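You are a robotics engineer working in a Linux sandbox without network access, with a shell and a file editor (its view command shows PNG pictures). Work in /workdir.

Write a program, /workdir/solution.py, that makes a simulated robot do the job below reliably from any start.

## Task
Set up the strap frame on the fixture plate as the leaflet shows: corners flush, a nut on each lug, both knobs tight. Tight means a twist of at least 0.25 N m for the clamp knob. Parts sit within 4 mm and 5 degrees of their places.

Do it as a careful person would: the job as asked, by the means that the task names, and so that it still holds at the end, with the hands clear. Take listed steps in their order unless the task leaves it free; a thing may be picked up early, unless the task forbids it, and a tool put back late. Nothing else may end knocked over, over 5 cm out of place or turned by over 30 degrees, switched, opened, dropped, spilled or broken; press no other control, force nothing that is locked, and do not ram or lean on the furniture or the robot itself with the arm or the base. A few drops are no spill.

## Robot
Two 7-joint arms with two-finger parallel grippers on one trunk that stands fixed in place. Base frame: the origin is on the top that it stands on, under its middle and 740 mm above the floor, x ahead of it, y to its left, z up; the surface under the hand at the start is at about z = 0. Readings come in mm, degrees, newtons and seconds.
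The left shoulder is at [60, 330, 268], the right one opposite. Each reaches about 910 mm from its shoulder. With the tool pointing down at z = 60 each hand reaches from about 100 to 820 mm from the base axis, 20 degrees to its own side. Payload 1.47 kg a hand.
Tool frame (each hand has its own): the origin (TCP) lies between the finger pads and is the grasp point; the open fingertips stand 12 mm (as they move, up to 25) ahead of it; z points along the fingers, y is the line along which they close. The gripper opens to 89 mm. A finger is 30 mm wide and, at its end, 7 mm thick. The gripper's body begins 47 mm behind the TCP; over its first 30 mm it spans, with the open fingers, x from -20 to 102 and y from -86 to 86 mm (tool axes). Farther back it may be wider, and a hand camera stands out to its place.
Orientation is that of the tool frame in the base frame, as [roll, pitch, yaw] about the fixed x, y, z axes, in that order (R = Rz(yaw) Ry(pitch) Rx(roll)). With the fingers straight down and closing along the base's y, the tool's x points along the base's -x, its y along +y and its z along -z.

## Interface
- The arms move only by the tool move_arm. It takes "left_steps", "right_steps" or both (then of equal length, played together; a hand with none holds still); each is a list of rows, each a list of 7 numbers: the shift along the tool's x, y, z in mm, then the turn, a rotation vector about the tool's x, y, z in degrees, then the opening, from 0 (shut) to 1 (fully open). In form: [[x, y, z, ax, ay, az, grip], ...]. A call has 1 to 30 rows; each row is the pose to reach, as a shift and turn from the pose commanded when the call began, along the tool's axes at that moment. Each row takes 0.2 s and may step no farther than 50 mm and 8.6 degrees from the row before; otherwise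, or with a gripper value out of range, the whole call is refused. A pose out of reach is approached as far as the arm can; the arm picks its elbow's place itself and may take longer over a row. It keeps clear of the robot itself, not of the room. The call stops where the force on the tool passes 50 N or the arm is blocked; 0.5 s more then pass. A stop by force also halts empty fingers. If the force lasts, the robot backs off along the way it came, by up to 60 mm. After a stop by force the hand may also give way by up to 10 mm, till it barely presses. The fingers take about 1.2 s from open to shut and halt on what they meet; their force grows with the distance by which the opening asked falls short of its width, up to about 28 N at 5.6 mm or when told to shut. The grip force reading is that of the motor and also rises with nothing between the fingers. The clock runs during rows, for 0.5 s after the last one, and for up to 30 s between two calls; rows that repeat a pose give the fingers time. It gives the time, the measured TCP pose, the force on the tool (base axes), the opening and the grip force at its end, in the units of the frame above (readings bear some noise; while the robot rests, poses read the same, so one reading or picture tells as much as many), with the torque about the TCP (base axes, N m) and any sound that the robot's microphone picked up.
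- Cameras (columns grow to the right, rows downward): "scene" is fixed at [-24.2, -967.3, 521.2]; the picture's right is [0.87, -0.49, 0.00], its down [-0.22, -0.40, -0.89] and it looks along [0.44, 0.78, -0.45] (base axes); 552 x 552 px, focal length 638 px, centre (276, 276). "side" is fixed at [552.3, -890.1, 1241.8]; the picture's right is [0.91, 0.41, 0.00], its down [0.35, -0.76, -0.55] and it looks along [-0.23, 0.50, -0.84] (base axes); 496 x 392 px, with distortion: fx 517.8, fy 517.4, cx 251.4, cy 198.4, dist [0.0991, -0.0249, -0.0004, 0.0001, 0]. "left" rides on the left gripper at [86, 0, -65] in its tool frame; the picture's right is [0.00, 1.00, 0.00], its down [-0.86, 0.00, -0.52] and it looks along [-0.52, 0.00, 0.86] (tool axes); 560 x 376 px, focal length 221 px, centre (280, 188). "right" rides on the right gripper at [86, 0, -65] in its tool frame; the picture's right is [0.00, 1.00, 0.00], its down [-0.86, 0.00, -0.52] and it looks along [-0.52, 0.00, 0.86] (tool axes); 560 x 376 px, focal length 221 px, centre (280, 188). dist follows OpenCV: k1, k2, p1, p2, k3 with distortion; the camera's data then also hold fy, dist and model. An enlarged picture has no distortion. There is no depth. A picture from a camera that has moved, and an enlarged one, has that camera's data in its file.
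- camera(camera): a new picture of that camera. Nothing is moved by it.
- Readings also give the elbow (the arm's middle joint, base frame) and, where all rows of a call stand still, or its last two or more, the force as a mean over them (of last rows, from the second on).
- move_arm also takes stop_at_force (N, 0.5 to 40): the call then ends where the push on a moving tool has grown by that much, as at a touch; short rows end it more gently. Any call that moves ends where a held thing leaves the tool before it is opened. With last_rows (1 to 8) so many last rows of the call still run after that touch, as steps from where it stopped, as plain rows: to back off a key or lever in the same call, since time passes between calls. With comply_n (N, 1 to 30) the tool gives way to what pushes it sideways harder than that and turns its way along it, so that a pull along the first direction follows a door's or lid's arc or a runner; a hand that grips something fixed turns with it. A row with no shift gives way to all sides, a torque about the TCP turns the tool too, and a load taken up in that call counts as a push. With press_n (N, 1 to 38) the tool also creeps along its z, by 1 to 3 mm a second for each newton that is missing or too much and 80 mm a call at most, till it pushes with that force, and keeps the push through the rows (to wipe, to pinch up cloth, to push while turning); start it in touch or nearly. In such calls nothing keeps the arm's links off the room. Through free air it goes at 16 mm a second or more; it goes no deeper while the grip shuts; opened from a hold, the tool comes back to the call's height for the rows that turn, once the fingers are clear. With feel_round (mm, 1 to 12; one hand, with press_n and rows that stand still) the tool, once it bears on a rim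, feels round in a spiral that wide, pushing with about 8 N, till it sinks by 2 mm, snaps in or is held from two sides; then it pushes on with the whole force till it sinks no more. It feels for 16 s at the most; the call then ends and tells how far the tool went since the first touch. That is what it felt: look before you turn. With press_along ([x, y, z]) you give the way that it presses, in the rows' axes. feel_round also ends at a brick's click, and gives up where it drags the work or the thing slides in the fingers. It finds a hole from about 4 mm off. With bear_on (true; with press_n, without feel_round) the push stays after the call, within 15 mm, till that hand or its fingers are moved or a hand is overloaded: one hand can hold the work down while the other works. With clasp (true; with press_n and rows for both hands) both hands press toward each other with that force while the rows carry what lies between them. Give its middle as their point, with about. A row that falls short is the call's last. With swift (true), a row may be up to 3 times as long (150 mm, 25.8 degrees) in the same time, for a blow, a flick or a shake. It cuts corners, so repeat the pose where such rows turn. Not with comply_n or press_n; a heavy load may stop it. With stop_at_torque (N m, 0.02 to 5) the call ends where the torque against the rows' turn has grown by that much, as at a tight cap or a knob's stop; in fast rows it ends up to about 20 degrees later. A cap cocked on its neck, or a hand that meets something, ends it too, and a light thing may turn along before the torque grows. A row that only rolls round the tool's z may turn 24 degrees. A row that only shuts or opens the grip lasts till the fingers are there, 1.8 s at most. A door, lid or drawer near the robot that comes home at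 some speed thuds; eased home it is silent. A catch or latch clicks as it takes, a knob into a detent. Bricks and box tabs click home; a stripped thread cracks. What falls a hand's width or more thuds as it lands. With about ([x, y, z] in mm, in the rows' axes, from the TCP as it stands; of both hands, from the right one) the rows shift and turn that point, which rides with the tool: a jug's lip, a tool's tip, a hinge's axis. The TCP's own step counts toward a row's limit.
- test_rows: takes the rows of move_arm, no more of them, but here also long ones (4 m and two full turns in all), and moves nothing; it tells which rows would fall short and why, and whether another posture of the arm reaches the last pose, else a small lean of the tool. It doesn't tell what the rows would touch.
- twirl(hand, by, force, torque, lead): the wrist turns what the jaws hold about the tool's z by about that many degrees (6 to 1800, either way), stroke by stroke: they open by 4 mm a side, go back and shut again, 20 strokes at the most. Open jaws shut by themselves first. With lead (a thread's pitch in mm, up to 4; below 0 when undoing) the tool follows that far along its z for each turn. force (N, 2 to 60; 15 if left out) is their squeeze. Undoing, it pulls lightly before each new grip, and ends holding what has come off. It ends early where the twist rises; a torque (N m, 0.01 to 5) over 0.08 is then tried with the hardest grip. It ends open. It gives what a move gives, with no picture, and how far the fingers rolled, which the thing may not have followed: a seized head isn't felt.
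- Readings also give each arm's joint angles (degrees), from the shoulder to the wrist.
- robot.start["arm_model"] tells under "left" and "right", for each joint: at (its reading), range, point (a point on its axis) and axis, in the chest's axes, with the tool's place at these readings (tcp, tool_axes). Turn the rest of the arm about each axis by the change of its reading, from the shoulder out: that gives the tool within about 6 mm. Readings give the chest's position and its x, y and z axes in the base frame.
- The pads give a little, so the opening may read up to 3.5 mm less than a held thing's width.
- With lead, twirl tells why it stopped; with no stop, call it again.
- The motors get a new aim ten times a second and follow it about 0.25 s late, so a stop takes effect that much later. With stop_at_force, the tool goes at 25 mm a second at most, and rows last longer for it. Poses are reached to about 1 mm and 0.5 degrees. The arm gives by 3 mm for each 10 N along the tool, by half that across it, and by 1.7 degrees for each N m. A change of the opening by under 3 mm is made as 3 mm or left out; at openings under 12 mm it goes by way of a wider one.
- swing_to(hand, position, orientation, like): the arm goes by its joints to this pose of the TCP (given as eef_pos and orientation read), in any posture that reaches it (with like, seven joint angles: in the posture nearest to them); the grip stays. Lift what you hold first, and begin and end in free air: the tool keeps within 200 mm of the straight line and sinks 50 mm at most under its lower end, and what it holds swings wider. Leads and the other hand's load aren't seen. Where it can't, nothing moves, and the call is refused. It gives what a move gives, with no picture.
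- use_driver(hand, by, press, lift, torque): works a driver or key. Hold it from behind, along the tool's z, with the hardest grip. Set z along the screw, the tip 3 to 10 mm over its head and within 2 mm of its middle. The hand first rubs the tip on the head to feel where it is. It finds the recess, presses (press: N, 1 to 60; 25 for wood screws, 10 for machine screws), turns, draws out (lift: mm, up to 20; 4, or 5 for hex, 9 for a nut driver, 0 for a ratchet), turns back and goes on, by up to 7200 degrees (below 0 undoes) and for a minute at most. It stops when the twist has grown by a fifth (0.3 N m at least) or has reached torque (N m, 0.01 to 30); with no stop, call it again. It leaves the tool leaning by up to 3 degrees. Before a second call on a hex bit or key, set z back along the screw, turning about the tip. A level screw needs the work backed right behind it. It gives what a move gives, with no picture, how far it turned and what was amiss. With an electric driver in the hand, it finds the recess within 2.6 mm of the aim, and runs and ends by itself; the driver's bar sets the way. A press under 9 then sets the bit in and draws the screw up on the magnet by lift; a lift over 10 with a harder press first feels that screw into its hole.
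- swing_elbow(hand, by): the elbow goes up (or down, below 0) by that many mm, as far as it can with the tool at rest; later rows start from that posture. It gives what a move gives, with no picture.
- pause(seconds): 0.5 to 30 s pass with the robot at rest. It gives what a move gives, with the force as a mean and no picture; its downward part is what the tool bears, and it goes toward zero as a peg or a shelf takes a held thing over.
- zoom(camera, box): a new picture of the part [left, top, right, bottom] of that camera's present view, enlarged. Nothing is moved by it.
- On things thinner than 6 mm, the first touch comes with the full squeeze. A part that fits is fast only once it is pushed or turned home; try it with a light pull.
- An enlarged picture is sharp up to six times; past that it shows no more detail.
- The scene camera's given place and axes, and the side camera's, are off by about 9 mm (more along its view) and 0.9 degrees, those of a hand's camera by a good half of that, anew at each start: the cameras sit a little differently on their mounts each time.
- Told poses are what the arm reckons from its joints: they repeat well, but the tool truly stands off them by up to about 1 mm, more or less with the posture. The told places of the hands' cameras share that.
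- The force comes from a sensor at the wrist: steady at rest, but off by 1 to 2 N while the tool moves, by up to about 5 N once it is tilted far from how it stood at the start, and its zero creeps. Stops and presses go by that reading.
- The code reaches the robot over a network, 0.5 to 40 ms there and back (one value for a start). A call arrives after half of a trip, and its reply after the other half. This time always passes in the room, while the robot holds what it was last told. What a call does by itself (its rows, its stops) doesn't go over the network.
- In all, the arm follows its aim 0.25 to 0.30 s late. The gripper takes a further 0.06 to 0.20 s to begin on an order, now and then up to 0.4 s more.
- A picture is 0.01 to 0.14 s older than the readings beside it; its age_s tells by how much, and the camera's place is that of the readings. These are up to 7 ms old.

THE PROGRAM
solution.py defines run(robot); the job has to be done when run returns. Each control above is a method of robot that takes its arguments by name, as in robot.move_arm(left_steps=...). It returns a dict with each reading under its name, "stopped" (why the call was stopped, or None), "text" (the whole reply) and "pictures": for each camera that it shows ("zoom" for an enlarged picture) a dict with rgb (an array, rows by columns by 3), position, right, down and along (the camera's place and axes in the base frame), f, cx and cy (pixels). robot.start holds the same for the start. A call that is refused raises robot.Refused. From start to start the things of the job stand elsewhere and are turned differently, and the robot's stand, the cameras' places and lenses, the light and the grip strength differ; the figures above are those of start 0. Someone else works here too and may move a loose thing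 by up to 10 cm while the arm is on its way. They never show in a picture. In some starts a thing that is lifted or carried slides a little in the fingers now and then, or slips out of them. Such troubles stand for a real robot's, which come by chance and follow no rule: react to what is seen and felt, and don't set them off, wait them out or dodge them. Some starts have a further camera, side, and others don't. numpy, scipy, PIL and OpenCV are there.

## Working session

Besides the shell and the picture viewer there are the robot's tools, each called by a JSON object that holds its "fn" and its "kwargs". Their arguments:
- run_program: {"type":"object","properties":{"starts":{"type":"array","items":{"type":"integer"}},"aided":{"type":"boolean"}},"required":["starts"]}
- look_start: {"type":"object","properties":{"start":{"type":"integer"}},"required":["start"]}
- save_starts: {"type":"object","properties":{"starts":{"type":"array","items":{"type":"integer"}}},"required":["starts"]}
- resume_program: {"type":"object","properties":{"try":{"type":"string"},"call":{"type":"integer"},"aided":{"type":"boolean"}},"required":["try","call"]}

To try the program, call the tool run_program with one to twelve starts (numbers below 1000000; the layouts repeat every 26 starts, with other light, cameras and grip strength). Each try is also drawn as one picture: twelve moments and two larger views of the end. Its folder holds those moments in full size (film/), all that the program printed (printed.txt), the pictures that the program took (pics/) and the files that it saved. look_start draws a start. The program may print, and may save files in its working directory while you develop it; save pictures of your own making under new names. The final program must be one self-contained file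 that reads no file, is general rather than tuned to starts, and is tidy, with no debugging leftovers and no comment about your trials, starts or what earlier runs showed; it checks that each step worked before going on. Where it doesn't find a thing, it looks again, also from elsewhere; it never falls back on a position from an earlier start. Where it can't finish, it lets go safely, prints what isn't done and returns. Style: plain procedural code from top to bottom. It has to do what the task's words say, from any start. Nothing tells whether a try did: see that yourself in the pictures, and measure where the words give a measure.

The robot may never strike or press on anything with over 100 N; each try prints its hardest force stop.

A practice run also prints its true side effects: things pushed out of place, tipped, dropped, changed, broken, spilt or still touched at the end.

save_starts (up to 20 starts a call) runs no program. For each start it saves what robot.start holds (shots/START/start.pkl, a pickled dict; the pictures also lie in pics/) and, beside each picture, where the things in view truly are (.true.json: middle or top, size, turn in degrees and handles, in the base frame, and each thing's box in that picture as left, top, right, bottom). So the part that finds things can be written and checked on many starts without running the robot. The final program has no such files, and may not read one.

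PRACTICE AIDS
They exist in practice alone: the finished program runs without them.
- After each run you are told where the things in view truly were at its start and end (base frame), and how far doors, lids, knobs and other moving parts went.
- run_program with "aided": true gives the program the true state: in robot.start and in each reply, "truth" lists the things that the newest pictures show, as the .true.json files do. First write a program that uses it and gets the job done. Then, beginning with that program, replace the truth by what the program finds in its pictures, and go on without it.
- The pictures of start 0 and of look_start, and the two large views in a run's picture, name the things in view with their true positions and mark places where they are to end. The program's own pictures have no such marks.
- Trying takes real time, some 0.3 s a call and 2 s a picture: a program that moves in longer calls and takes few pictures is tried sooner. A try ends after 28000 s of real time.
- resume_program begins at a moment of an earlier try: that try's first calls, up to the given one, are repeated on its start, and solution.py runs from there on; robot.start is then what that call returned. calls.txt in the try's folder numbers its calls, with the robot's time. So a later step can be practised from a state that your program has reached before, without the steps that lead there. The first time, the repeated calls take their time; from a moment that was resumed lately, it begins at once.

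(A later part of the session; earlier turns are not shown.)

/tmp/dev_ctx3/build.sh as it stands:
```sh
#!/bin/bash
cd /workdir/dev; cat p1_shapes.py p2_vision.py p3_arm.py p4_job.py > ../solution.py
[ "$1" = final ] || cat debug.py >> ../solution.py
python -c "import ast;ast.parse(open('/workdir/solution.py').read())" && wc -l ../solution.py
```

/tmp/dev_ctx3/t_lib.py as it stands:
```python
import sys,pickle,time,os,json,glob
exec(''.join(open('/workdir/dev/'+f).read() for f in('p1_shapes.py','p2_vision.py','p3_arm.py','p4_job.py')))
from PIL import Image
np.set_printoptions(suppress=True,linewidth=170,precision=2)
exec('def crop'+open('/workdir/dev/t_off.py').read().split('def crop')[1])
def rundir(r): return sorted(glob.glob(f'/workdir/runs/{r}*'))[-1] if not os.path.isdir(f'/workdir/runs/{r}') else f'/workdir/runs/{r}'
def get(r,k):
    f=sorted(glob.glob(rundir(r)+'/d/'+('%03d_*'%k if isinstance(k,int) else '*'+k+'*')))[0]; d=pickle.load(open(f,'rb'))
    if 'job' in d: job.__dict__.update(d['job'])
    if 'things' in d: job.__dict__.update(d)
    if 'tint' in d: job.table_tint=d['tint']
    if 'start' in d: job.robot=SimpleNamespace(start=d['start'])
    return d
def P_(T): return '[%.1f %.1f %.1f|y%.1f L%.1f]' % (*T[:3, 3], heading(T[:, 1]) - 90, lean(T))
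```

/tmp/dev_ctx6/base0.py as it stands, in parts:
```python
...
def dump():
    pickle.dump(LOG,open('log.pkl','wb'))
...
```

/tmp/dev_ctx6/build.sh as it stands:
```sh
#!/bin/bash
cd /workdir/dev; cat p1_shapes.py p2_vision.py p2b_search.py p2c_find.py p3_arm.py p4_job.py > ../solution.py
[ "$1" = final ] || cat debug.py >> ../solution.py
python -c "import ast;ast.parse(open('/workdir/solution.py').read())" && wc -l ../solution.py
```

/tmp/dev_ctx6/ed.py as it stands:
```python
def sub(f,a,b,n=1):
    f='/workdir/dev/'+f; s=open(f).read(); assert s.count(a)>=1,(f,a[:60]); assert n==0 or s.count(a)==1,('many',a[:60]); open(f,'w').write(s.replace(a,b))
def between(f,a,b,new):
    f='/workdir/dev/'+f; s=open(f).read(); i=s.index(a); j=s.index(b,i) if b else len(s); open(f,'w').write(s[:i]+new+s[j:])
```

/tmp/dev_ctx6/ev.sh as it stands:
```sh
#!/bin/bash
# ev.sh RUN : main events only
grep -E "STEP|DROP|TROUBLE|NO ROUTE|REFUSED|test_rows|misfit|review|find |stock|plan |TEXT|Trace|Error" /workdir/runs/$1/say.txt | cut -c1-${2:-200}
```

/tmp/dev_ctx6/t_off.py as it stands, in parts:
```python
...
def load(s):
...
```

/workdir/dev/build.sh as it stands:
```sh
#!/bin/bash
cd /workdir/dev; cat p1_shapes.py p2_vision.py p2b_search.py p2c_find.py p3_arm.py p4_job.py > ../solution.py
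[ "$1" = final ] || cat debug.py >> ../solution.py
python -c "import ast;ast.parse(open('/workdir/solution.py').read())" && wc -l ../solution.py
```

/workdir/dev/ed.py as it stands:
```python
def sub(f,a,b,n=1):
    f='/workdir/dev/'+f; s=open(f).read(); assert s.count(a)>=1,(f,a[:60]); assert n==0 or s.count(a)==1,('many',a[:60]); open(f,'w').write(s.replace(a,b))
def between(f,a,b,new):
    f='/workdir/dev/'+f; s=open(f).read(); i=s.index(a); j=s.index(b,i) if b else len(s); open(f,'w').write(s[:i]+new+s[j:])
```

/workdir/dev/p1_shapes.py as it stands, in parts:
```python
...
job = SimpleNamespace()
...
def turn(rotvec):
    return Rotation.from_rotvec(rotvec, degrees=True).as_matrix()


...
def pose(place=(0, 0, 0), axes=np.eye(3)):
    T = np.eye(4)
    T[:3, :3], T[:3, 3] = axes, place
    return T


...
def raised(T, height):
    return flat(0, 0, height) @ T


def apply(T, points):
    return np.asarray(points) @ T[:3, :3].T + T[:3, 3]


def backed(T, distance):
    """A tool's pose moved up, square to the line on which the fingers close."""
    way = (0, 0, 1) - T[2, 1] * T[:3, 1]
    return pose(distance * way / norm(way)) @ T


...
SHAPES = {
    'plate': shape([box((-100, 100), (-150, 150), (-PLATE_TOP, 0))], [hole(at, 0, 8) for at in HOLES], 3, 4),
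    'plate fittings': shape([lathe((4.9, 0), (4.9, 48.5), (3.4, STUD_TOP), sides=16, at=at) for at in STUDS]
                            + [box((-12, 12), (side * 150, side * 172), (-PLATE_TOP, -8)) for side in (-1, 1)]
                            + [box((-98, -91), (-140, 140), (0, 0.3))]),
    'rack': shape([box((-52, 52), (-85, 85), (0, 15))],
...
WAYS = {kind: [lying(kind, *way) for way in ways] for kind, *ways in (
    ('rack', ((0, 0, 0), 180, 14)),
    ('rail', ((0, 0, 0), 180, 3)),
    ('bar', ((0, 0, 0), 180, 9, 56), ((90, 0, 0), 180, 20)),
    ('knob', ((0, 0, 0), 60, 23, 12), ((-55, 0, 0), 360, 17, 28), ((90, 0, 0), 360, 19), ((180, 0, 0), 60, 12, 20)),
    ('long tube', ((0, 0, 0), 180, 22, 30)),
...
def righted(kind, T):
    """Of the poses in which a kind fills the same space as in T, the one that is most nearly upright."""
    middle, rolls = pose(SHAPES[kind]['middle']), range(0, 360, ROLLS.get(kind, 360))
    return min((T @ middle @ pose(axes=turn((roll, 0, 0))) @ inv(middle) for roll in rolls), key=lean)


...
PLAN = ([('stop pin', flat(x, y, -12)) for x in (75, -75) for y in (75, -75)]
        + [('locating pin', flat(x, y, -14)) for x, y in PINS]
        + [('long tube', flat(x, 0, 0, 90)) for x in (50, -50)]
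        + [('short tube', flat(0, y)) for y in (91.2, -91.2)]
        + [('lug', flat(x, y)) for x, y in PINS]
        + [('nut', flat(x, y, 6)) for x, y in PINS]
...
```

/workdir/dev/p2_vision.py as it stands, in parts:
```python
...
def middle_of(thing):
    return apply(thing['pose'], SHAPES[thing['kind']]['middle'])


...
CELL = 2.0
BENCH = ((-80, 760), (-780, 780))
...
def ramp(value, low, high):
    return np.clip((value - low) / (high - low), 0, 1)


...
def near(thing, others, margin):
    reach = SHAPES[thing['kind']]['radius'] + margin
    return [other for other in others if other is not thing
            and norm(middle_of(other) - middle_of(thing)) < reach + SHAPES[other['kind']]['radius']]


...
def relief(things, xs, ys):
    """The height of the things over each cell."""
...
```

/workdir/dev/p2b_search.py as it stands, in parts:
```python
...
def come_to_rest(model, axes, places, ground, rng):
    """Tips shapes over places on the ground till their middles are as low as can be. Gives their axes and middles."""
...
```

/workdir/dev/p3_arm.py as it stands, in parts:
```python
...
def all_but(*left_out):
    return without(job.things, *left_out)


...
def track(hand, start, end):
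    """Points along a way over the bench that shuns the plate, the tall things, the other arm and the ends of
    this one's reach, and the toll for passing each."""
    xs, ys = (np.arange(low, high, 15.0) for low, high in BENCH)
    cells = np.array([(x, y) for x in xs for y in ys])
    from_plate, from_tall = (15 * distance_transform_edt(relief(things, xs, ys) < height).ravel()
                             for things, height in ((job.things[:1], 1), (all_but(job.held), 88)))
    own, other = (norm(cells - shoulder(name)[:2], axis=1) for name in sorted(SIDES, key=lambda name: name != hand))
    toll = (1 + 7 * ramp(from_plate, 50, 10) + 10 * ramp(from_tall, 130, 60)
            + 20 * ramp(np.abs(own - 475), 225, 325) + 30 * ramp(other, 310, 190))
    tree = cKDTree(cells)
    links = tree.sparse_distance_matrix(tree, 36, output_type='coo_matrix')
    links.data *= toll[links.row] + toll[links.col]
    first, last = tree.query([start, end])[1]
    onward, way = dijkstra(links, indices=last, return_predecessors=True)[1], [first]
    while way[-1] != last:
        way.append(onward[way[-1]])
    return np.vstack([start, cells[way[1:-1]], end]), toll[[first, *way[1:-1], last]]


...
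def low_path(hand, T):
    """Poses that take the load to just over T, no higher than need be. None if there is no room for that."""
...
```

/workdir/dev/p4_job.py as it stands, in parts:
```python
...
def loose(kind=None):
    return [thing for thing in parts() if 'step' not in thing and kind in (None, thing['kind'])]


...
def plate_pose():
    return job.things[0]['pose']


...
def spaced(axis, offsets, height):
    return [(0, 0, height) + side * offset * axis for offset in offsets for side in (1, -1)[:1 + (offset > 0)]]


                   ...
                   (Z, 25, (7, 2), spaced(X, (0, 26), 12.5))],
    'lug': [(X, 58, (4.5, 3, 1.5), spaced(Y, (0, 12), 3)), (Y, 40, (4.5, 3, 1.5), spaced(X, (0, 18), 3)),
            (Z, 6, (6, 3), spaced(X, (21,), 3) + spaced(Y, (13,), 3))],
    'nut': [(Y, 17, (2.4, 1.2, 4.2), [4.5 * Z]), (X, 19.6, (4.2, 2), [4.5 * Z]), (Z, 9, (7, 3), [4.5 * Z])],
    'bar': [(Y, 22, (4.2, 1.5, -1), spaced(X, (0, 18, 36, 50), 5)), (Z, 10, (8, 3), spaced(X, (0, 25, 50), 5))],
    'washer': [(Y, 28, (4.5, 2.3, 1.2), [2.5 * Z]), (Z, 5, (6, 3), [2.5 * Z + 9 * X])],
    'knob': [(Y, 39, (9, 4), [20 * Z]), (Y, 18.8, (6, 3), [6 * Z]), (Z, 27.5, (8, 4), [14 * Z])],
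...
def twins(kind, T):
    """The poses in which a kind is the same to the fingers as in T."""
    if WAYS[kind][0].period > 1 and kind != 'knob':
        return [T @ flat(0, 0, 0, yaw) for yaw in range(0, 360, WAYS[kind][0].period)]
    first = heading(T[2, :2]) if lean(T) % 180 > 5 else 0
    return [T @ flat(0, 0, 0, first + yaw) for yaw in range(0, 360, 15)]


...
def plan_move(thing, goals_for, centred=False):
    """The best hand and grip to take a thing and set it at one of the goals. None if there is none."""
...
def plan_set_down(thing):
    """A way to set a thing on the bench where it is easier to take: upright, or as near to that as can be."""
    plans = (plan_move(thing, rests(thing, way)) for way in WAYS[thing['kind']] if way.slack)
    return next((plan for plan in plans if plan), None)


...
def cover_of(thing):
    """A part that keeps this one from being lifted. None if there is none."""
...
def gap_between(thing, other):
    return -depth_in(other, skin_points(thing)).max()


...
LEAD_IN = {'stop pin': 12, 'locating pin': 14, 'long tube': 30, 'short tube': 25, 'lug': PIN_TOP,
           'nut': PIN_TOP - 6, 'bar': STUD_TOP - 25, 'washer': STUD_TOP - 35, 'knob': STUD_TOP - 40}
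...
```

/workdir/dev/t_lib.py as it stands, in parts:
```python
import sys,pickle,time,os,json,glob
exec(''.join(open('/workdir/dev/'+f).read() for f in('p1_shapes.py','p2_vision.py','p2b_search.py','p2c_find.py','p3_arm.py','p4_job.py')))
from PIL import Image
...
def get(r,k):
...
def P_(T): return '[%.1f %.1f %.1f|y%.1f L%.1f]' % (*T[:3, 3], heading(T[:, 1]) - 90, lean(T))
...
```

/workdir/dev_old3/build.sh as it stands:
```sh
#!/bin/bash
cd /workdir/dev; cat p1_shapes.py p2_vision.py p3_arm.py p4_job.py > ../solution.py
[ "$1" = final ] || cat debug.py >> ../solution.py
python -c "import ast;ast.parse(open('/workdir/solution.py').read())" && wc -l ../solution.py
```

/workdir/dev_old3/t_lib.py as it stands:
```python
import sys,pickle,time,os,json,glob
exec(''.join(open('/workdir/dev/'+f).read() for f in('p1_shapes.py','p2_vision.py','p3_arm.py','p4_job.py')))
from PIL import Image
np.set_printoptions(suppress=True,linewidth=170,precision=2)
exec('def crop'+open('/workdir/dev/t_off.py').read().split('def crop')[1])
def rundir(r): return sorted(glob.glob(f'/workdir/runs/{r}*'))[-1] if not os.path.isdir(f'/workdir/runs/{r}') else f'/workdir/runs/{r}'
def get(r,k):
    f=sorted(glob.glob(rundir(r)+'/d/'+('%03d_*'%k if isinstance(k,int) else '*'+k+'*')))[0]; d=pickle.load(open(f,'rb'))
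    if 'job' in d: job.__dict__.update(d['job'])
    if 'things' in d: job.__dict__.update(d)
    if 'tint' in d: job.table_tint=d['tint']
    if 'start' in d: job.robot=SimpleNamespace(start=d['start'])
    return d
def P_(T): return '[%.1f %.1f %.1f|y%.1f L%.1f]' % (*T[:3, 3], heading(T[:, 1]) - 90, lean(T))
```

View /workdir/m1.png

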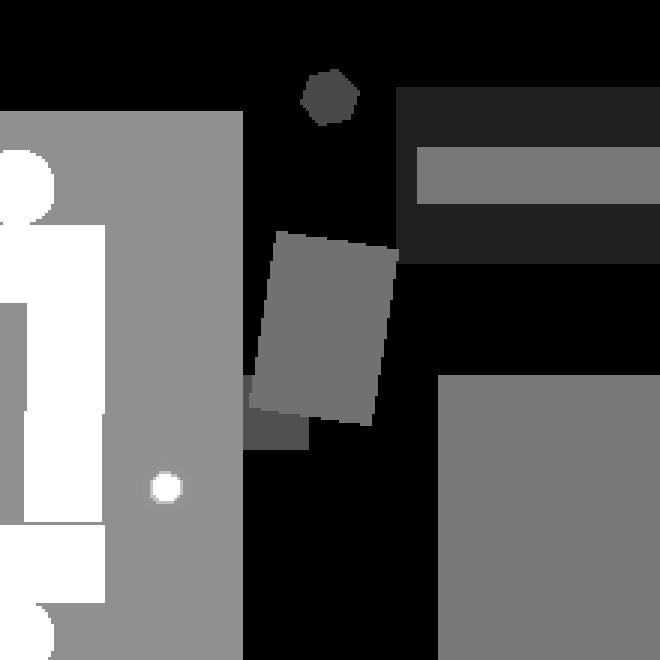

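```bash
cd /workdir; export OMP_NUM_THREADS=1 PYTHONPATH=$PYTHONPATH:/workdir/dev; nproc; free -g | head -2
python - <<'E'
from ed import *
sub('p4_job.py','''    'lug': [(X, 58, (4.5, 3, 1.5), spaced(Y, (0, 12), 3)), (Y, 40, (4.5, 3, 1.5), spaced(X, (0, 18), 3)),''','''    'lug': [(X, 58, (4.5, 3, 1.5, 0), spaced(Y, (0, 12), 3)), (Y, 40, (4.5, 3, 1.5, 0), spaced(X, (0, 18), 3)),''')
sub('p4_job.py','''[(Y, 17, (2.4, 1.2, 4.2), [4.5 * Z]), (X, 19.6, (4.2, 2), [4.5 * Z])''','''[(Y, 17, (2.4, 1.2, 4.2, -1), [4.5 * Z]), (X, 19.6, (4.2, 2), [4.5 * Z])''')
sub('p4_job.py','''[(Y, 28, (4.5, 2.3, 1.2), [2.5 * Z])''','''[(Y, 28, (4.5, 2.3, 1.2, 0), [2.5 * Z])''')
sub('p3_arm.py','''    toll = (1 + 7 * ramp(from_plate, 50, 10) + 10 * ramp(from_tall, 130, 60)
''','''    toll = (1 + 7 * ramp(from_plate - SHAPES[job.held['kind']]['radius'] / 2, 50, 0) + 10 * ramp(from_tall, 130, 60)
''')
E
ls runs | tail -20; ls runs/025_start62/d | grep step | head -30; cat dev/t_carry.py
```

```text
1
               total        used        free      shared  buff/cache   available
Mem:               3           0           2           0           0           3
022_start33
022_start35
023_start26
023_start31
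023_start33
023_start37
023_start38
023_start54
024_start53
024_start55
024_start56
024_start58
024_start60
024_start61
024_start62
025_start62
026_start79
026_start82
026_start85
026_start89
004_step.pkl
015_step.pkl
026_step.pkl
037_step.pkl
046_step.pkl
058_step.pkl
069_step.pkl
080_step.pkl
088_step.pkl
094_step.pkl
106_step.pkl
118_step.pkl
126_step.pkl
134_step.pkl
146_step.pkl
152_step.pkl
164_step.pkl
175_step.pkl
186_step.pkl
199_step.pkl
213_step.pkl
224_step.pkl
235_step.pkl
246_step.pkl
258_step.pkl
271_step.pkl
# low paths for the planned moves of logged step states
exec(open('/workdir/dev/t_lib.py').read())
def one(th,p,step):
    hand=p.hand; at=p.pick.pose@p.grip
    job.aim={hand:backed(at,50)}; job.reading={hand+'_grip_width':p.width}
    th['in_hand']=inv(p.grip); old=th['pose']; th['pose']=backed(at,50)@th['in_hand']; job.held=th
    t=time.time(); T=raised(raised(p.place.pose,LEAD_IN[th['kind']]+p.place.hover)@p.grip,22); path=low_path(hand,T); job.held=None; th['pose']=old
    return path,T,time.time()-t
for r in sys.argv[1:]:
    get(r,'stock'); job.mishaps=[]; job.refused=[]; job.held=None; print(r)
    img=np.full((420,780,3),255,np.uint8); px=lambda p:(int(390-p[1]/2),int(380-p[0]/2))
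    xs,ys=(np.arange(l,h,2.) for l,h in BENCH); img[:]=(255-np.clip(relief(job.things,xs,ys)*2,0,200))[::-1,::-1,None]
    for step,(kind,place) in enumerate(PLAN):
        c=loose(kind)
        if not c: print('  none',kind); continue
        th=max(c,key=lambda t:t['sure']); goals=[(0,T) for T in twins(kind,plate_pose()@place)]
        p=plan_move(th,lambda h,g:goals,kind=='knob')
        if p:
            path,T,dt=one(th,p,step)
            if path is None: print('  ',step,kind,p.hand,'NO PATH',Q_(p.pick.pose@p.grip),Q_(T),np.round(attitude(p.hand,p.pick.pose@p.grip)),np.round(attitude(p.hand,T)))
            else:
                low=[apply(P@th['in_hand'],SHAPES[kind]['corners'])[:,2].min() for P in path]
                e=apart(path[-1],raised(T,path[-1][2,3]-T[2,3])),apart(path[0],raised(job.aim[p.hand],path[0][2,3]-job.aim[p.hand][2,3]))
                if max(low)>100 or np.max(e)>0.1 or dt>2: print('  ',step,kind,len(steps_through(path)),'low %.0f..%.0f end %.0f'%(min(low),max(low),path[-1][2,3]),'%.1fs'%dt,np.round(e,2).ravel())
                cv2.polylines(img,[np.array([px(P[:2,3]) for P in path])],False,(255,0,0) if p.hand=='left' else (0,120,0),1)
        th.update(step=step,pose=p.place.pose if p else plate_pose()@place)
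    Image.fromarray(img).save(f'/tmp/carry_{r}.png')
ims=[np.array(Image.open(f'/tmp/carry_{r}.png')) for r in sys.argv[1:5]]
while len(ims)%2: ims.append(ims[0]*0)
Image.fromarray(np.vstack([np.hstack(ims[k:k+2]) for k in range(0,len(ims),2)])).save('/workdir/m1.png')
```

```bash
cd /workdir; export OMP_NUM_THREADS=1 PYTHONPATH=$PYTHONPATH:/workdir/dev
cat > dev/t_grip.py <<'E'
# how often a part dropped along its carry has no grip
exec(open('/workdir/dev/t_lib.py').read())
rng=np.random.default_rng(int(sys.argv[1]))
def one(th,p,step):
    hand=p.hand; at=p.pick.pose@p.grip
    job.aim={hand:backed(at,50)}; job.reading={hand+'_grip_width':p.width}
    th['in_hand']=inv(p.grip); old=th['pose']; th['pose']=backed(at,50)@th['in_hand']; job.held=th
    T=raised(raised(p.place.pose,LEAD_IN[th['kind']]+p.place.hover)@p.grip,22); path=low_path(hand,T); job.held=None; th['pose']=old
    return path
for r in sys.argv[2:]:
    get(r,'stock'); job.mishaps=[]; job.refused=[]; job.held=None; print(r,flush=True)
    for step,(kind,place) in enumerate(PLAN):
        c=loose(kind)
        if not c: continue
        th=max(c,key=lambda t:t['sure']); goals=[(0,T) for T in twins(kind,plate_pose()@place)]
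        p=plan_move(th,lambda h,g:goals,kind=='knob')
        path=p and one(th,p,step)
        if path is not None:
            xs,ys=(np.arange(l,h,CELL) for l,h in BENCH); H=relief(all_but(th),xs,ys)
            for _ in range(1):
                P=path[rng.integers(len(path))]@th['in_hand']; m=SHAPES[kind]
                ways=[w for w in WAYS[kind] if w.slack>20]; w=ways[rng.integers(len(ways))]
                ax=turn((0,0,rng.uniform(0,360)))@w.pose[:3,:3]
                a,mid=come_to_rest(m,ax[None],(apply(P,m['middle'])[:2]+rng.normal(0,18,2))[None],(xs,ys,H),rng)
                old=th['pose']; th['pose']=righted(kind,pose(mid[0],Rotation.from_matrix(a[0]).as_matrix())@pose(-m['middle']))
                t=time.time(); q=not cover_of(th) and plan_move(th,lambda h,g:goals,kind=='knob'); how='fit'
                if not q: q=plan_set_down(th); how='aside' if q else 'NONE'
                print('  ',step,kind,P_(inv(plate_pose())@th['pose']),how,'%.0fs'%(time.time()-t),flush=True)
                if not q: pickle.dump(dict(job={k:v for k,v in job.__dict__.items() if k!='robot'},start=job.robot.start,th=th,step=step),open(f'/tmp/none_{r}_{step}_{sys.argv[1]}.pkl','wb'))
                th['pose']=old
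        th.update(step=step,pose=p.place.pose if p else plate_pose()@place)
E
timeout 3000 python dev/t_grip.py 1 024_start53 024_start55 024_start56 024_start58 024_start60 024_start61 024_start62 023_start26 023_start31 023_start33 > /tmp/grip1.txt 2>&1; grep -c fit /tmp/grip1.txt; grep -v fit /tmp/grip1.txt
```

```text
Still running in the background as job /tmp/bash_jobs.1000/d9c08823ae2c (pid 11709).
```

```bash
sleep 400; grep -c fit /tmp/grip1.txt; grep -v fit /tmp/grip1.txt
```

```text
140
024_start53
   0 stop pin [111.8 -46.2 -5.5|y-17.9 L90.0] aside 5s
   3 stop pin [-38.1 -94.4 11.7|y-135.6 L89.5] aside 10s
   5 locating pin [-80.7 -70.9 48.3|y-75.4 L133.0] aside 19s
   18 knob [80.5 -318.8 7.3|y13.6 L97.6] aside 2s
024_start55
   0 stop pin [-30.1 243.1 -6.3|y-157.7 L88.9] aside 7s
   4 locating pin [33.4 -171.6 -10.2|y-202.1 L77.0] aside 24s
   5 locating pin [-2.3 -72.3 9.0|y33.6 L97.2] aside 12s
   6 long tube [-233.3 336.8 -18.1|y-113.3 L0.0] NONE 20s
024_start56
   2 stop pin [-40.3 -61.9 11.7|y-210.0 L90.0] aside 8s
   5 locating pin [-26.5 -194.0 -0.1|y-83.7 L89.1] aside 14s
   8 short tube [29.7 270.0 -13.2|y-78.1 L38.0] aside 6s
024_start58
   2 stop pin [-24.7 -301.9 9.4|y-199.9 L90.0] aside 37s
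   3 stop pin [29.4 -258.4 -6.0|y-263.4 L88.0] aside 31s
   4 locating pin [-177.7 23.6 -8.8|y-203.0 L97.7] aside 5s
   5 locating pin [-206.8 -75.2 -11.0|y-65.1 L94.1] aside 12s
024_start60
   0 stop pin [104.7 28.0 18.1|y-45.5 L132.6] aside 17s
   1 stop pin [3.3 -281.2 15.1|y6.3 L123.9] aside 25s
   2 stop pin [-172.7 -260.2 -5.6|y-109.5 L90.0] aside 5s
   3 stop pin [-57.7 -174.7 6.0|y-87.0 L111.6] aside 11s
   4 locating pin [-9.0 -276.8 6.6|y-93.1 L98.8] aside 7s
   5 locating pin [-142.2 -157.2 -8.9|y69.2 L98.0] aside 5s
   10 lug [33.8 24.8 21.8|y-22.1 L35.0] aside 44s
   12 nut [113.7 -16.5 -9.5|y20.9 L89.9] NONE 3s
   18 knob [-45.6 48.1 43.1|y-228.4 L72.2] aside 8s
   19 knob [-3.6 -242.3 3.8|y-229.2 L55.0] aside 7s
024_start61
   0 stop pin [32.6 72.0 11.6|y-106.2 L89.2] aside 35s
   2 stop pin [-148.7 -107.1 -6.0|y-250.7 L90.4] aside 4s
   4 locating pin [-164.3 -69.5 -10.4|y-42.0 L94.9] aside 2s
   5 locating pin [71.7 -228.0 15.2|y-88.1 L111.4] aside 10s
   12 nut [-34.6 40.6 8.2|y-252.6 L74.7] NONE 14s
   18 knob [112.4 -68.7 -10.8|y31.4 L55.5] aside 6s
024_start62
   11 lug [54.6 -263.6 -7.6|y14.0 L19.5] aside 36s
   18 knob [-181.0 -139.8 -11.1|y82.3 L55.0] aside 4s
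023_start26
   0 stop pin [89.8 -255.2 11.7|y-175.6 L87.4] aside 16s
   1 stop pin [145.2 -301.1 14.0|y-158.6 L109.3] aside 24s
   4 locating pin [29.7 -137.7 9.4|y-180.0 L98.5] aside 13s
   7 long tube [-48.4 140.5 11.6|y31.3 L46.5] NONE 0s
   12 nut [13.2 -200.8 -9.7|y-105.4 L88.6] aside 5s
   15 bar [140.2 41.4 -11.8|y-113.8 L29.8] NONE 5s
   18 knob [184.9 -311.9 -11.1|y-99.9 L55.0] aside 3s
   19 knob [-11.3 -27.3 39.3|y-221.1 L46.9] aside 12s
023_start31
   2 stop pin [-33.6 15.7 12.0|y-41.3 L89.5] aside 10s
   4 locating pin [-172.9 -190.2 -8.8|y55.1 L97.8] aside 6s
   14 bar [-36.4 75.8 37.1|y-207.0 L52.8] NONE 0s
   18 knob [132.2 -37.4 -11.1|y-116.1 L55.0] aside 6s
   19 knob [94.7 -303.3 -6.4|y-73.3 L66.6] aside 5s
023_start33
   5 locating pin [9.2 -311.6 5.7|y-158.3 L96.9] aside 16s
   12 nut [43.4 116.7 6.0|y-108.2 L0.0] NONE 31s
```

```bash
cd /workdir; export OMP_NUM_THREADS=1 PYTHONPATH=$PYTHONPATH:/workdir/dev
cat > /tmp/g4.py <<'E'
exec(open('/workdir/dev/t_lib.py').read())
ims=[]
for f in sorted(glob.glob('/tmp/none_*.pkl')):
    d=pickle.load(open(f,'rb')); job.__dict__.update(d['job']); job.robot=SimpleNamespace(start=d['start']); th=d['th']
    c=middle_of(th); print(f,th['kind'],P_(th['pose']),[ (t['kind'],round(gap_between(th,t),1)) for t in near(th,job.things,20) if t['kind'] not in('clutter','wall') and gap_between(th,t)<20])
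    xs,ys=np.arange(c[0]-130,c[0]+130,1.),np.arange(c[1]-130,c[1]+130,1.)
    r=np.uint8(np.clip(relief([t for t in all_but(th) if t['kind']!='wall'],xs,ys)*4,0,255)); m=relief([th],xs,ys)>0
    im=np.dstack([r]*3); im[m]=(255,80,0); ims.append(im[::-1,::-1])
while len(ims)%4: ims.append(ims[0]*0)
Image.fromarray(np.vstack([np.hstack(ims[k:k+4]) for k in range(0,len(ims),4)])).save('/workdir/m1.png')
E
python /tmp/g4.py
```

```text
/tmp/none_023_start26_15_1.pkl bar [470.6 -78.3 6.1|y-113.8 L29.8] [('plate', np.float64(1.6))]
/tmp/none_023_start26_7_1.pkl long tube [281.9 20.7 29.5|y31.3 L46.5] [('plate', np.float64(-0.8)), ('plate fittings', np.float64(-0.9)), ('stop pin', np.float64(-1.7))]
/tmp/none_023_start31_14_1.pkl bar [294.5 255.2 55.1|y-207.0 L52.8] [('plate fittings', np.float64(1.2)), ('long tube', np.float64(16.7)), ('long tube', np.float64(0.8)), ('stop pin', np.float64(4.9)), ('short tube', np.float64(2.9))]
/tmp/none_023_start33_12_1.pkl nut [374.4 97.0 24.1|y-108.2 L0.0] [('plate', np.float64(6.0)), ('long tube', np.float64(3.3)), ('locating pin', np.float64(5.8)), ('lug', np.float64(0.0)), ('short tube', np.float64(4.0))]
/tmp/none_024_start55_6_1.pkl long tube [97.2 216.2 -0.0|y-113.3 L0.0] [('column', np.float64(3.2))]
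/tmp/none_024_start60_12_1.pkl nut [445.3 163.5 8.6|y20.9 L89.9] [('plate', np.float64(1.8))]
/tmp/none_024_start61_12_1.pkl nut [295.4 170.5 26.3|y-252.6 L74.7] [('plate', np.float64(-0.0)), ('plate fittings', np.float64(19.7)), ('long tube', np.float64(-0.8))]
```

View /workdir/m1.png

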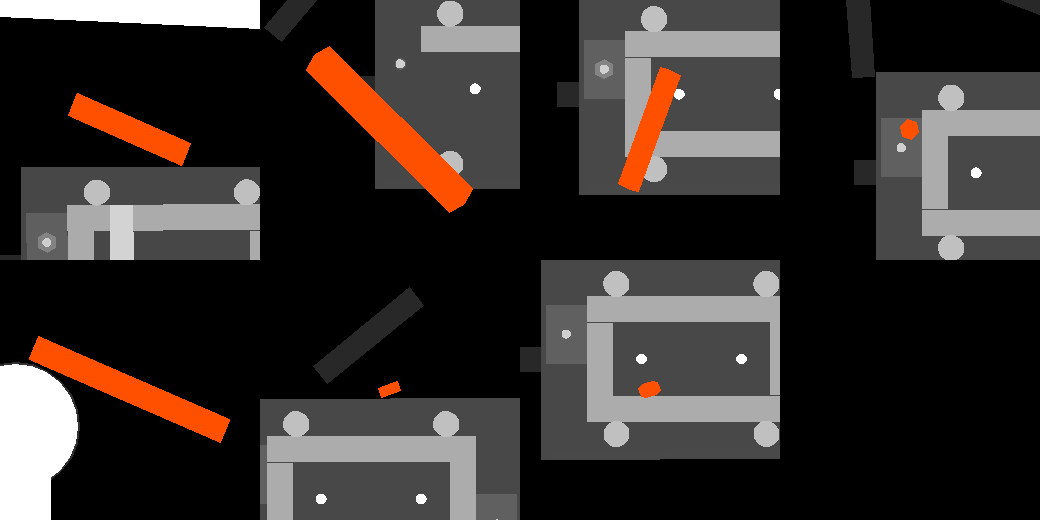

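```bash
cd /workdir; export OMP_NUM_THREADS=1; ls dev/*.txt dev/*.off; dev/build.sh; python dev/lint.py | grep -E "^(undefined|long|unused \{)"; timeout 550 python dev/t_carry.py 024_start53 024_start58
```

```text
dev/drops.off
2135 ../solution.py
unused {'lying', 'run'}
024_start53
024_start58
   7 long tube left NO PATH [87 163 33|y-154 L30u] [282 -31 103|y-90 L30u] [287.   0.  30.  -0.] [328.   0.  30.  -0.]ls: cannot access 'dev/*.txt': No such file or directory
```

View /workdir/m1.png

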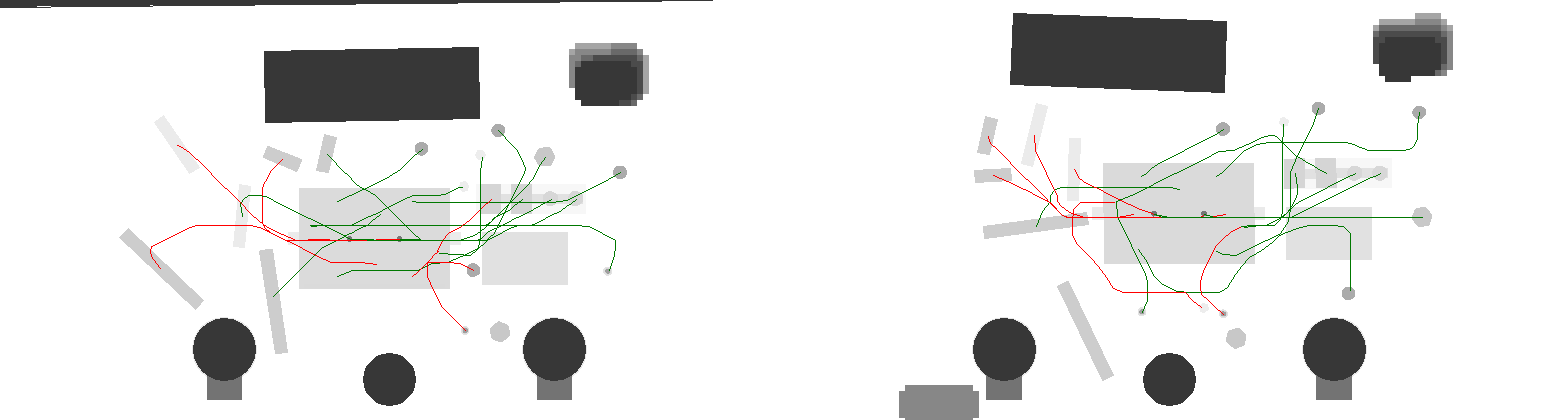

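```bash
cd /workdir; export OMP_NUM_THREADS=1 PYTHONPATH=$PYTHONPATH:/workdir/dev
python - <<'E'
from ed import *
sub('p3_arm.py','''    toll = (1 + 7 * ramp(from_plate - SHAPES[job.held['kind']]['radius'] / 2, 50, 0) + 10 * ramp(from_tall, 130, 60)
            + 20 * ramp(np.abs(own - 475), 225, 325) + 30 * ramp(other, 310, 190))
''','''    toll = (1 + 9 * ramp(from_plate, 30, 0) + 2 * ramp(from_plate - SHAPES[job.held['kind']]['radius'], 35, 0)
            + 10 * ramp(from_tall, 130, 60) + 20 * ramp(np.abs(own - 475), 225, 325) + 30 * ramp(other, 310, 190))
''')
E
timeout 570 python dev/t_carry.py 024_start53 024_start58 024_start61 024_start62
```

```text
024_start53
024_start58
   7 long tube left NO PATH [87 163 33|y-154 L30u] [282 -31 103|y-90 L30u] [287.   0.  30.  -0.] [328.   0.  30.  -0.]
024_start61
   7 long tube left NO PATH [168 419 36|y-70 L36d] [280 147 106|y-90 L36d] [250.   0. -36.   0.] [310.  -0. -36.  -0.]
024_start62
   15 bar left NO PATH [124 454 31|y-125 L24d] [338 129 121|y-180 L24d] [173.   0. -24.   0.] [216.   0. -24.   0.]
```

View /workdir/m1.png

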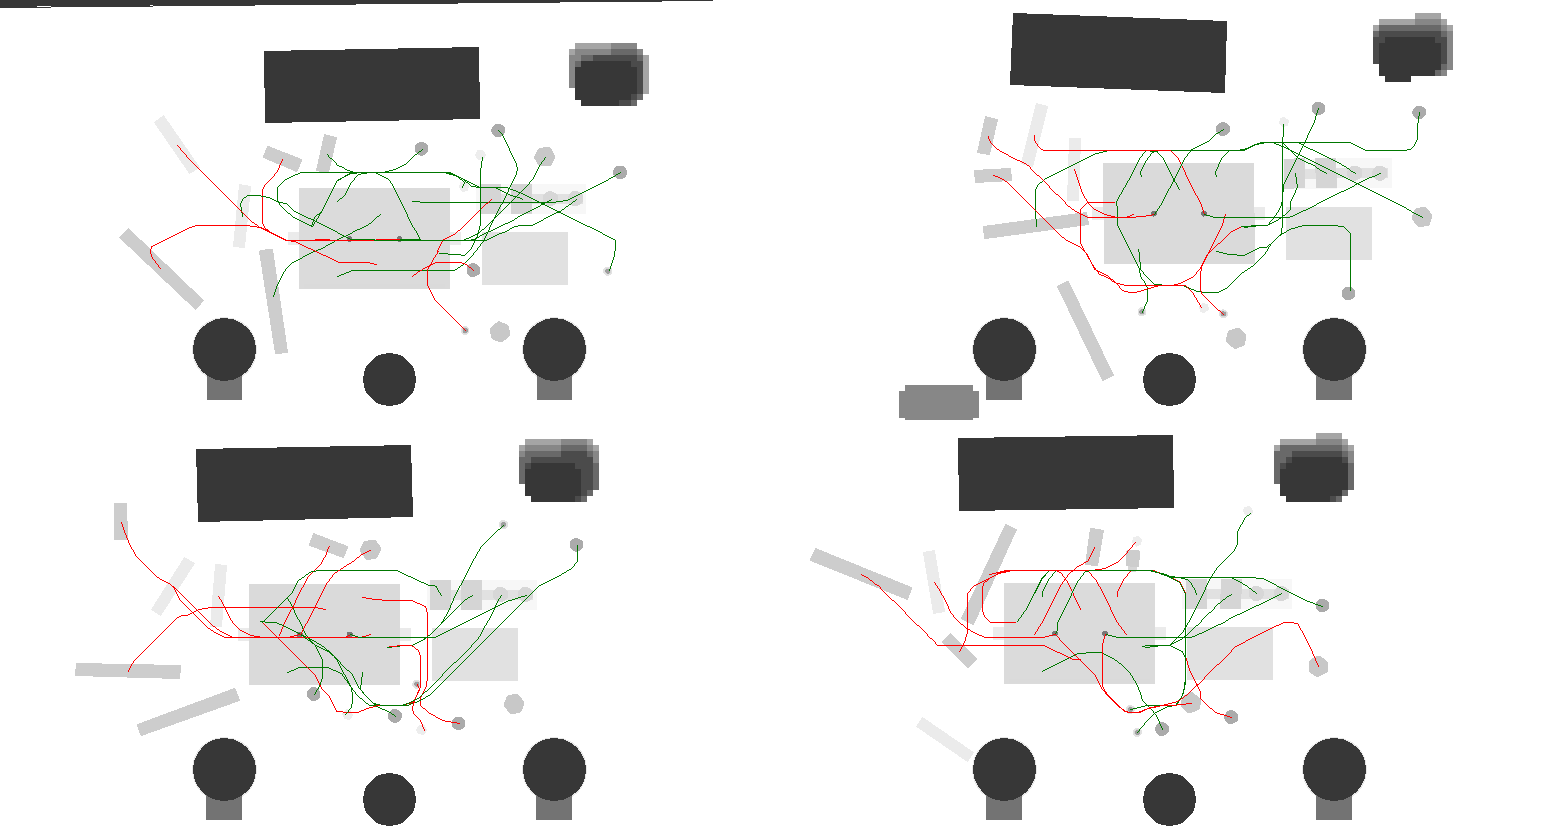

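```bash
cd /workdir; dev/build.sh; python dev/lint.py | grep -E "^(undefined|long|unused \{)"; cat dev/ev.sh dev/ev2.sh; df -h /workdir | tail -1; du -sh runs
```

```text
2135 ../solution.py
unused {'run', 'lying'}
#!/bin/bash
# ev.sh RUN : main events only
grep -E "STEP|ASIDE|DROP|TROUBLE|NO ROUTE|REFUSED|test_rows|misfit|review|find |stock|plan |TEXT|Trace|Error" /workdir/runs/$1/say.txt | cut -c1-${2:-200}
#!/bin/bash
grep -E "ASIDE|DROP |TROUBLE|NO ROUTE|REFUSED|test_rows|find |stock|Trace|Error" /workdir/runs/$1/say.txt | awk '{$2="";print}' | sed 's/\.[0-9]\([] |]\)/\1/g' | grep -v "NEW$" | grep -v "has slipped\|ASIDE" | grep -vE "find [0-9]+ [0-9]v r(5.|6.|7.|8.|10.|145) NEW [a-z ]+ 0\.[0-9]+ [^;]*;$" | cut -c1-${2:-220}
/dev/vda        252G   29G   53G  36% /
28G	runs
```

{"fn": "run_program", "kwargs": {"starts": [104,105,106,107,108,109,110,111,112,113,114,115]}}

```text
start 104: the simulator could not run this start; take another

start 105: the simulator could not run this start; take another

start 106: the simulator could not run this start; take another

start 107: the program ran to its end; ended at 2925 s after 1912 calls; force stops 0; side effects: none; picture: runs/027_start107/film.png
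truly, at the start (base frame, mm): stop pin middle [474.0, -273.0, 12.0], turned 86.0 degrees; stop pin middle [216.0, -196.0, 21.0], turned -44.0 degrees; stop pin middle [495.0, -479.0, 21.0], turned -11.0 degrees; stop pin middle [111.0, -186.0, 21.0], turned 93.0 degrees; locating pin middle [491.0, -125.0, 24.0], turned 72.0 degrees; strap lug middle [411.0, -352.0, 18.0], turned -90.0 degrees; weld nut middle [154.0, -180.0, 5.0], turned -126.0 degrees; long frame tube middle [103.0, 218.0, 13.0], turned -166.0 degrees; short frame tube middle [526.0, 173.0, 13.0], turned -81.0 degrees; clamp bar middle [406.0, 223.0, 5.0], turned 20.0 degrees; thick washer middle [411.0, -472.0, 18.0], turned -90.0 degrees; locating pin middle [627.0, -435.0, 24.0], turned 44.0 degrees; strap lug middle [411.0, -414.0, 18.0], turned -90.0 degrees; weld nut middle [478.0, -411.0, 5.0], turned -22.0 degrees; long frame tube middle [410.0, 337.0, 13.0], turned 178.0 degrees; short frame tube middle [161.0, 19.0, 13.0], turned -175.0 degrees
truly, at the end (base frame, mm): stop pin middle [256.0, -195.0, 27.0], turned -125.0 degrees; stop pin middle [406.0, -195.0, 27.0], turned -26.0 degrees; stop pin middle [256.0, -45.0, 27.0], turned 65.0 degrees; stop pin middle [406.0, -45.0, 27.0], turned -21.0 degrees; locating pin middle [356.0, 5.0, 28.0], turned 82.0 degrees; strap lug middle [355.0, 5.0, 21.0], turned 90.0 degrees; weld nut middle [306.0, -245.0, 29.0], turned -150.0 degrees; long frame tube middle [380.0, -120.0, 31.0], turned -90.0 degrees; short frame tube middle [331.0, -212.0, 31.0], turned -90.0 degrees; clamp bar middle [332.0, -169.0, 48.0], turned 90.0 degrees; thick washer middle [331.0, -70.0, 55.0], turned 43.0 degrees; locating pin middle [306.0, -245.0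, 28.0], turned 79.0 degrees; strap lug middle [306.0, -245.0, 21.0], turned 90.0 degrees; weld nut middle [356.0, 5.0, 29.0], turned -90.0 degrees; long frame tube middle [281.0, -120.0, 31.0], turned 90.0 degrees; short frame tube middle [331.0, -29.0, 31.0], turned 90.0 degrees
Trying again: the stop pin has slipped out of the fingers.
Trying again: the short tube does not go into its place.
Trying again: the short tube does not go into its place.
Trying again: the short tube does not go into its place.
Trying again: the short tube does not go into its place.
Trying again: the short tube does not go into its place.
Trying again: the short tube has slipped out of the fingers.
Trying again: the short tube does not go into its place.
Trying again: the bar has slipped out of the fingers.
The frame is set up and both knobs are tight.

start 108: the program ran to its end; ended at 1644 s after 947 calls; force stops 0; side effects: none; picture: runs/027_start108/film.png
truly, at the start (base frame, mm): stop pin middle [196.0, -153.0, 21.0], turned -138.0 degrees; stop pin middle [276.0, -256.0, 21.0], turned 94.0 degrees; stop pin middle [303.0, -314.0, 21.0], turned -65.0 degrees; stop pin middle [161.0, 113.0, 21.0], turned -100.0 degrees; locating pin middle [561.0, -196.0, 24.0], turned -167.0 degrees; strap lug middle [411.0, -52.0, 18.0], turned -90.0 degrees; weld nut middle [576.0, -49.0, 5.0], turned -68.0 degrees; long frame tube middle [166.0, 490.0, 13.0], turned 128.0 degrees; short frame tube middle [473.0, 556.0, 13.0], turned 85.0 degrees; clamp bar middle [410.0, 484.0, 5.0], turned 77.0 degrees; thick washer middle [411.0, -172.0, 18.0], turned -90.0 degrees; locating pin middle [191.0, -212.0, 24.0], turned 116.0 degrees; strap lug middle [411.0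, -114.0, 18.0], turned -90.0 degrees; weld nut middle [355.0, -3.0, 5.0], turned 115.0 degrees; long frame tube middle [272.0, 470.0, 13.0], turned -92.0 degrees; short frame tube middle [381.0, 682.0, 13.0], turned -10.0 degrees
truly, at the end (base frame, mm): stop pin middle [256.0, 255.0, 27.0], turned -117.0 degrees; stop pin middle [406.0, 105.0, 27.0], turned 127.0 degrees; stop pin middle [406.0, 255.0, 27.0], turned -17.0 degrees; stop pin middle [256.0, 105.0, 27.0], turned -110.0 degrees; locating pin middle [356.0, 305.0, 28.0], turned 147.0 degrees; strap lug middle [306.0, 55.0, 21.0], turned -90.0 degrees; weld nut middle [356.0, 304.0, 29.0], turned 150.0 degrees; long frame tube middle [282.0, 181.0, 31.0], turned -90.0 degrees; short frame tube middle [332.0, 271.0, 31.0], turned 90.0 degrees; clamp bar middle [332.0, 129.0, 48.0], turned 90.0 degrees; thick washer middle [332.0, 230.0, 55.0], turned -121.0 degrees; locating pin middle [306.0, 55.0, 28.0], turned 74.0 degrees; strap lug middle [356.0, 305.0, 21.0], turned -90.0 degrees; weld nut middle [306.0, 55.0, 29.0], turned 150.0 degrees; long frame tube middle [381.0, 180.0, 31.0], turned 90.0 degrees; short frame tube middle [332.0, 89.0, 31.0], turned -90.0 degrees
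The frame is set up and both knobs are tight.

start 109: the simulator could not run this start; take another

start 110: the program ran to its end; ended at 1901 s after 1104 calls; force stops 0; side effects: none; picture: runs/027_start110/film.png
truly, at the start (base frame, mm): stop pin middle [541.0, -300.0, 21.0], turned -125.0 degrees; stop pin middle [500.0, -107.0, 21.0], turned 117.0 degrees; stop pin middle [170.0, -360.0, 21.0], turned -91.0 degrees; stop pin middle [532.0, -501.0, 21.0], turned -100.0 degrees; locating pin middle [130.0, -108.0, 24.0], turned 162.0 degrees; strap lug middle [411.0, -252.0, 18.0], turned -90.0 degrees; weld nut middle [142.0, -68.0, 5.0], turned 160.0 degrees; long frame tube middle [96.0, 168.0, 13.0], turned -154.0 degrees; short frame tube middle [487.0, 363.0, 13.0], turned 77.0 degrees; clamp bar middle [489.0, 270.0, 5.0], turned -104.0 degrees; thick washer middle [411.0, -372.0, 18.0], turned -90.0 degrees; locating pin middle [134.0, 54.0, 24.0], turned -176.0 degrees; strap lug middle [411.0, -314.0, 18.0], turned -90.0 degrees; weld nut middle [513.0, -231.0, 5.0], turned -105.0 degrees; long frame tube middle [307.0, 267.0, 13.0], turned -82.0 degrees; short frame tube middle [408.0, 352.0, 13.0], turned 3.0 degrees
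truly, at the end (base frame, mm): stop pin middle [406.0, 55.0, 27.0], turned -79.0 degrees; stop pin middle [256.0, 55.0, 27.0], turned 152.0 degrees; stop pin middle [406.0, -95.0, 27.0], turned -44.0 degrees; stop pin middle [256.0, -95.0, 27.0], turned 40.0 degrees; locating pin middle [356.0, 105.0, 28.0], turned -154.0 degrees; strap lug middle [356.0, 106.0, 21.0], turned -90.0 degrees; weld nut middle [356.0, 105.0, 29.0], turned 150.0 degrees; long frame tube middle [282.0, -20.0, 31.0], turned -90.0 degrees; short frame tube middle [331.0, 70.0, 31.0], turned 90.0 degrees; clamp bar middle [332.0, -70.0, 48.0], turned -90.0 degrees; thick washer middle [331.0, 30.0, 55.0], turned 51.0 degrees; locating pin middle [306.0, -145.0, 28.0], turned 128.0 degrees; strap lug middle [307.0, -145.0, 21.0], turned -90.0 degrees; weld nut middle [307.0, -145.0, 29.0], turned -30.0 degrees; long frame tube middle [381.0, -20.0, 31.0], turned -90.0 degrees; short frame tube middle [331.0, -111.0, 31.0], turned -90.0 degrees
Trying again: the left arm does not reach there.
Trying again: the left arm does not reach there.
Trying again: the left arm does not reach there.
Trying again: the left arm does not reach there.
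Trying again: the long tube is not where it was.
The frame is set up and both knobs are tight.

start 111: the simulator could not run this start; take another

start 112: the program ran to its end; ended at 2135 s after 1273 calls; force stops 0; side effects: none; picture: runs/027_start112/film.png
truly, at the start (base frame, mm): stop pin middle [150.0, -272.0, 21.0], turned -34.0 degrees; stop pin middle [489.0, -208.0, 21.0], turned 175.0 degrees; stop pin middle [262.0, -12.0, 21.0], turned 35.0 degrees; stop pin middle [114.0, -97.0, 21.0], turned -10.0 degrees; locating pin middle [156.0, 156.0, 24.0], turned -169.0 degrees; strap lug middle [411.0, -52.0, 18.0], turned -90.0 degrees; weld nut middle [553.0, -93.0, 5.0], turned -76.0 degrees; long frame tube middle [81.0, 491.0, 13.0], turned 131.0 degrees; short frame tube middle [346.0, 492.0, 13.0], turned -83.0 degrees; clamp bar middle [495.0, 184.0, 5.0], turned 39.0 degrees; thick washer middle [411.0, -172.0, 18.0], turned -90.0 degrees; locating pin middle [331.0, -327.0, 24.0], turned 51.0 degrees; strap lug middle [411.0, -114.0, 18.0], turned -90.0 degrees; weld nut middle [476.0, 73.0, 5.0], turned 155.0 degrees; long frame tube middle [227.0, 462.0, 13.0], turned -87.0 degrees; short frame tube middle [447.0, 456.0, 13.0], turned -14.0 degrees
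truly, at the end (base frame, mm): stop pin middle [406.0, 255.0, 27.0], turned -101.0 degrees; stop pin middle [406.0, 105.0, 27.0], turned -158.0 degrees; stop pin middle [256.0, 255.0, 27.0], turned 60.0 degrees; stop pin middle [256.0, 105.0, 27.0], turned 32.0 degrees; locating pin middle [306.0, 55.0, 28.0], turned 172.0 degrees; strap lug middle [357.0, 305.0, 21.0], turned -90.0 degrees; weld nut middle [357.0, 305.0, 29.0], turned 150.0 degrees; long frame tube middle [281.0, 180.0, 31.0], turned -90.0 degrees; short frame tube middle [331.0, 271.0, 31.0], turned -90.0 degrees; clamp bar middle [332.0, 129.0, 48.0], turned 90.0 degrees; thick washer middle [331.0, 230.0, 55.0], turned -119.0 degrees; locating pin middle [356.0, 305.0, 28.0], turned 124.0 degrees; strap lug middle [305.0, 56.0, 21.0], turned 90.0 degrees; weld nut middle [305.0, 55.0, 29.0], turned 150.0 degrees; long frame tube middle [381.0, 180.0, 31.0], turned 90.0 degrees; short frame tube middle [331.0, 89.0, 31.0], turned -90.0 degrees
Trying again: the lug has slipped out of the fingers.
Trying again: the fingers did not close on the lug.
Trying again: the fingers did not close on the lug.
The frame is set up and both knobs are tight.

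start 113: the simulator could not run this start; take another

start 114: the simulator could not run this start; take another

start 115: the simulator could not run this start; take another
```

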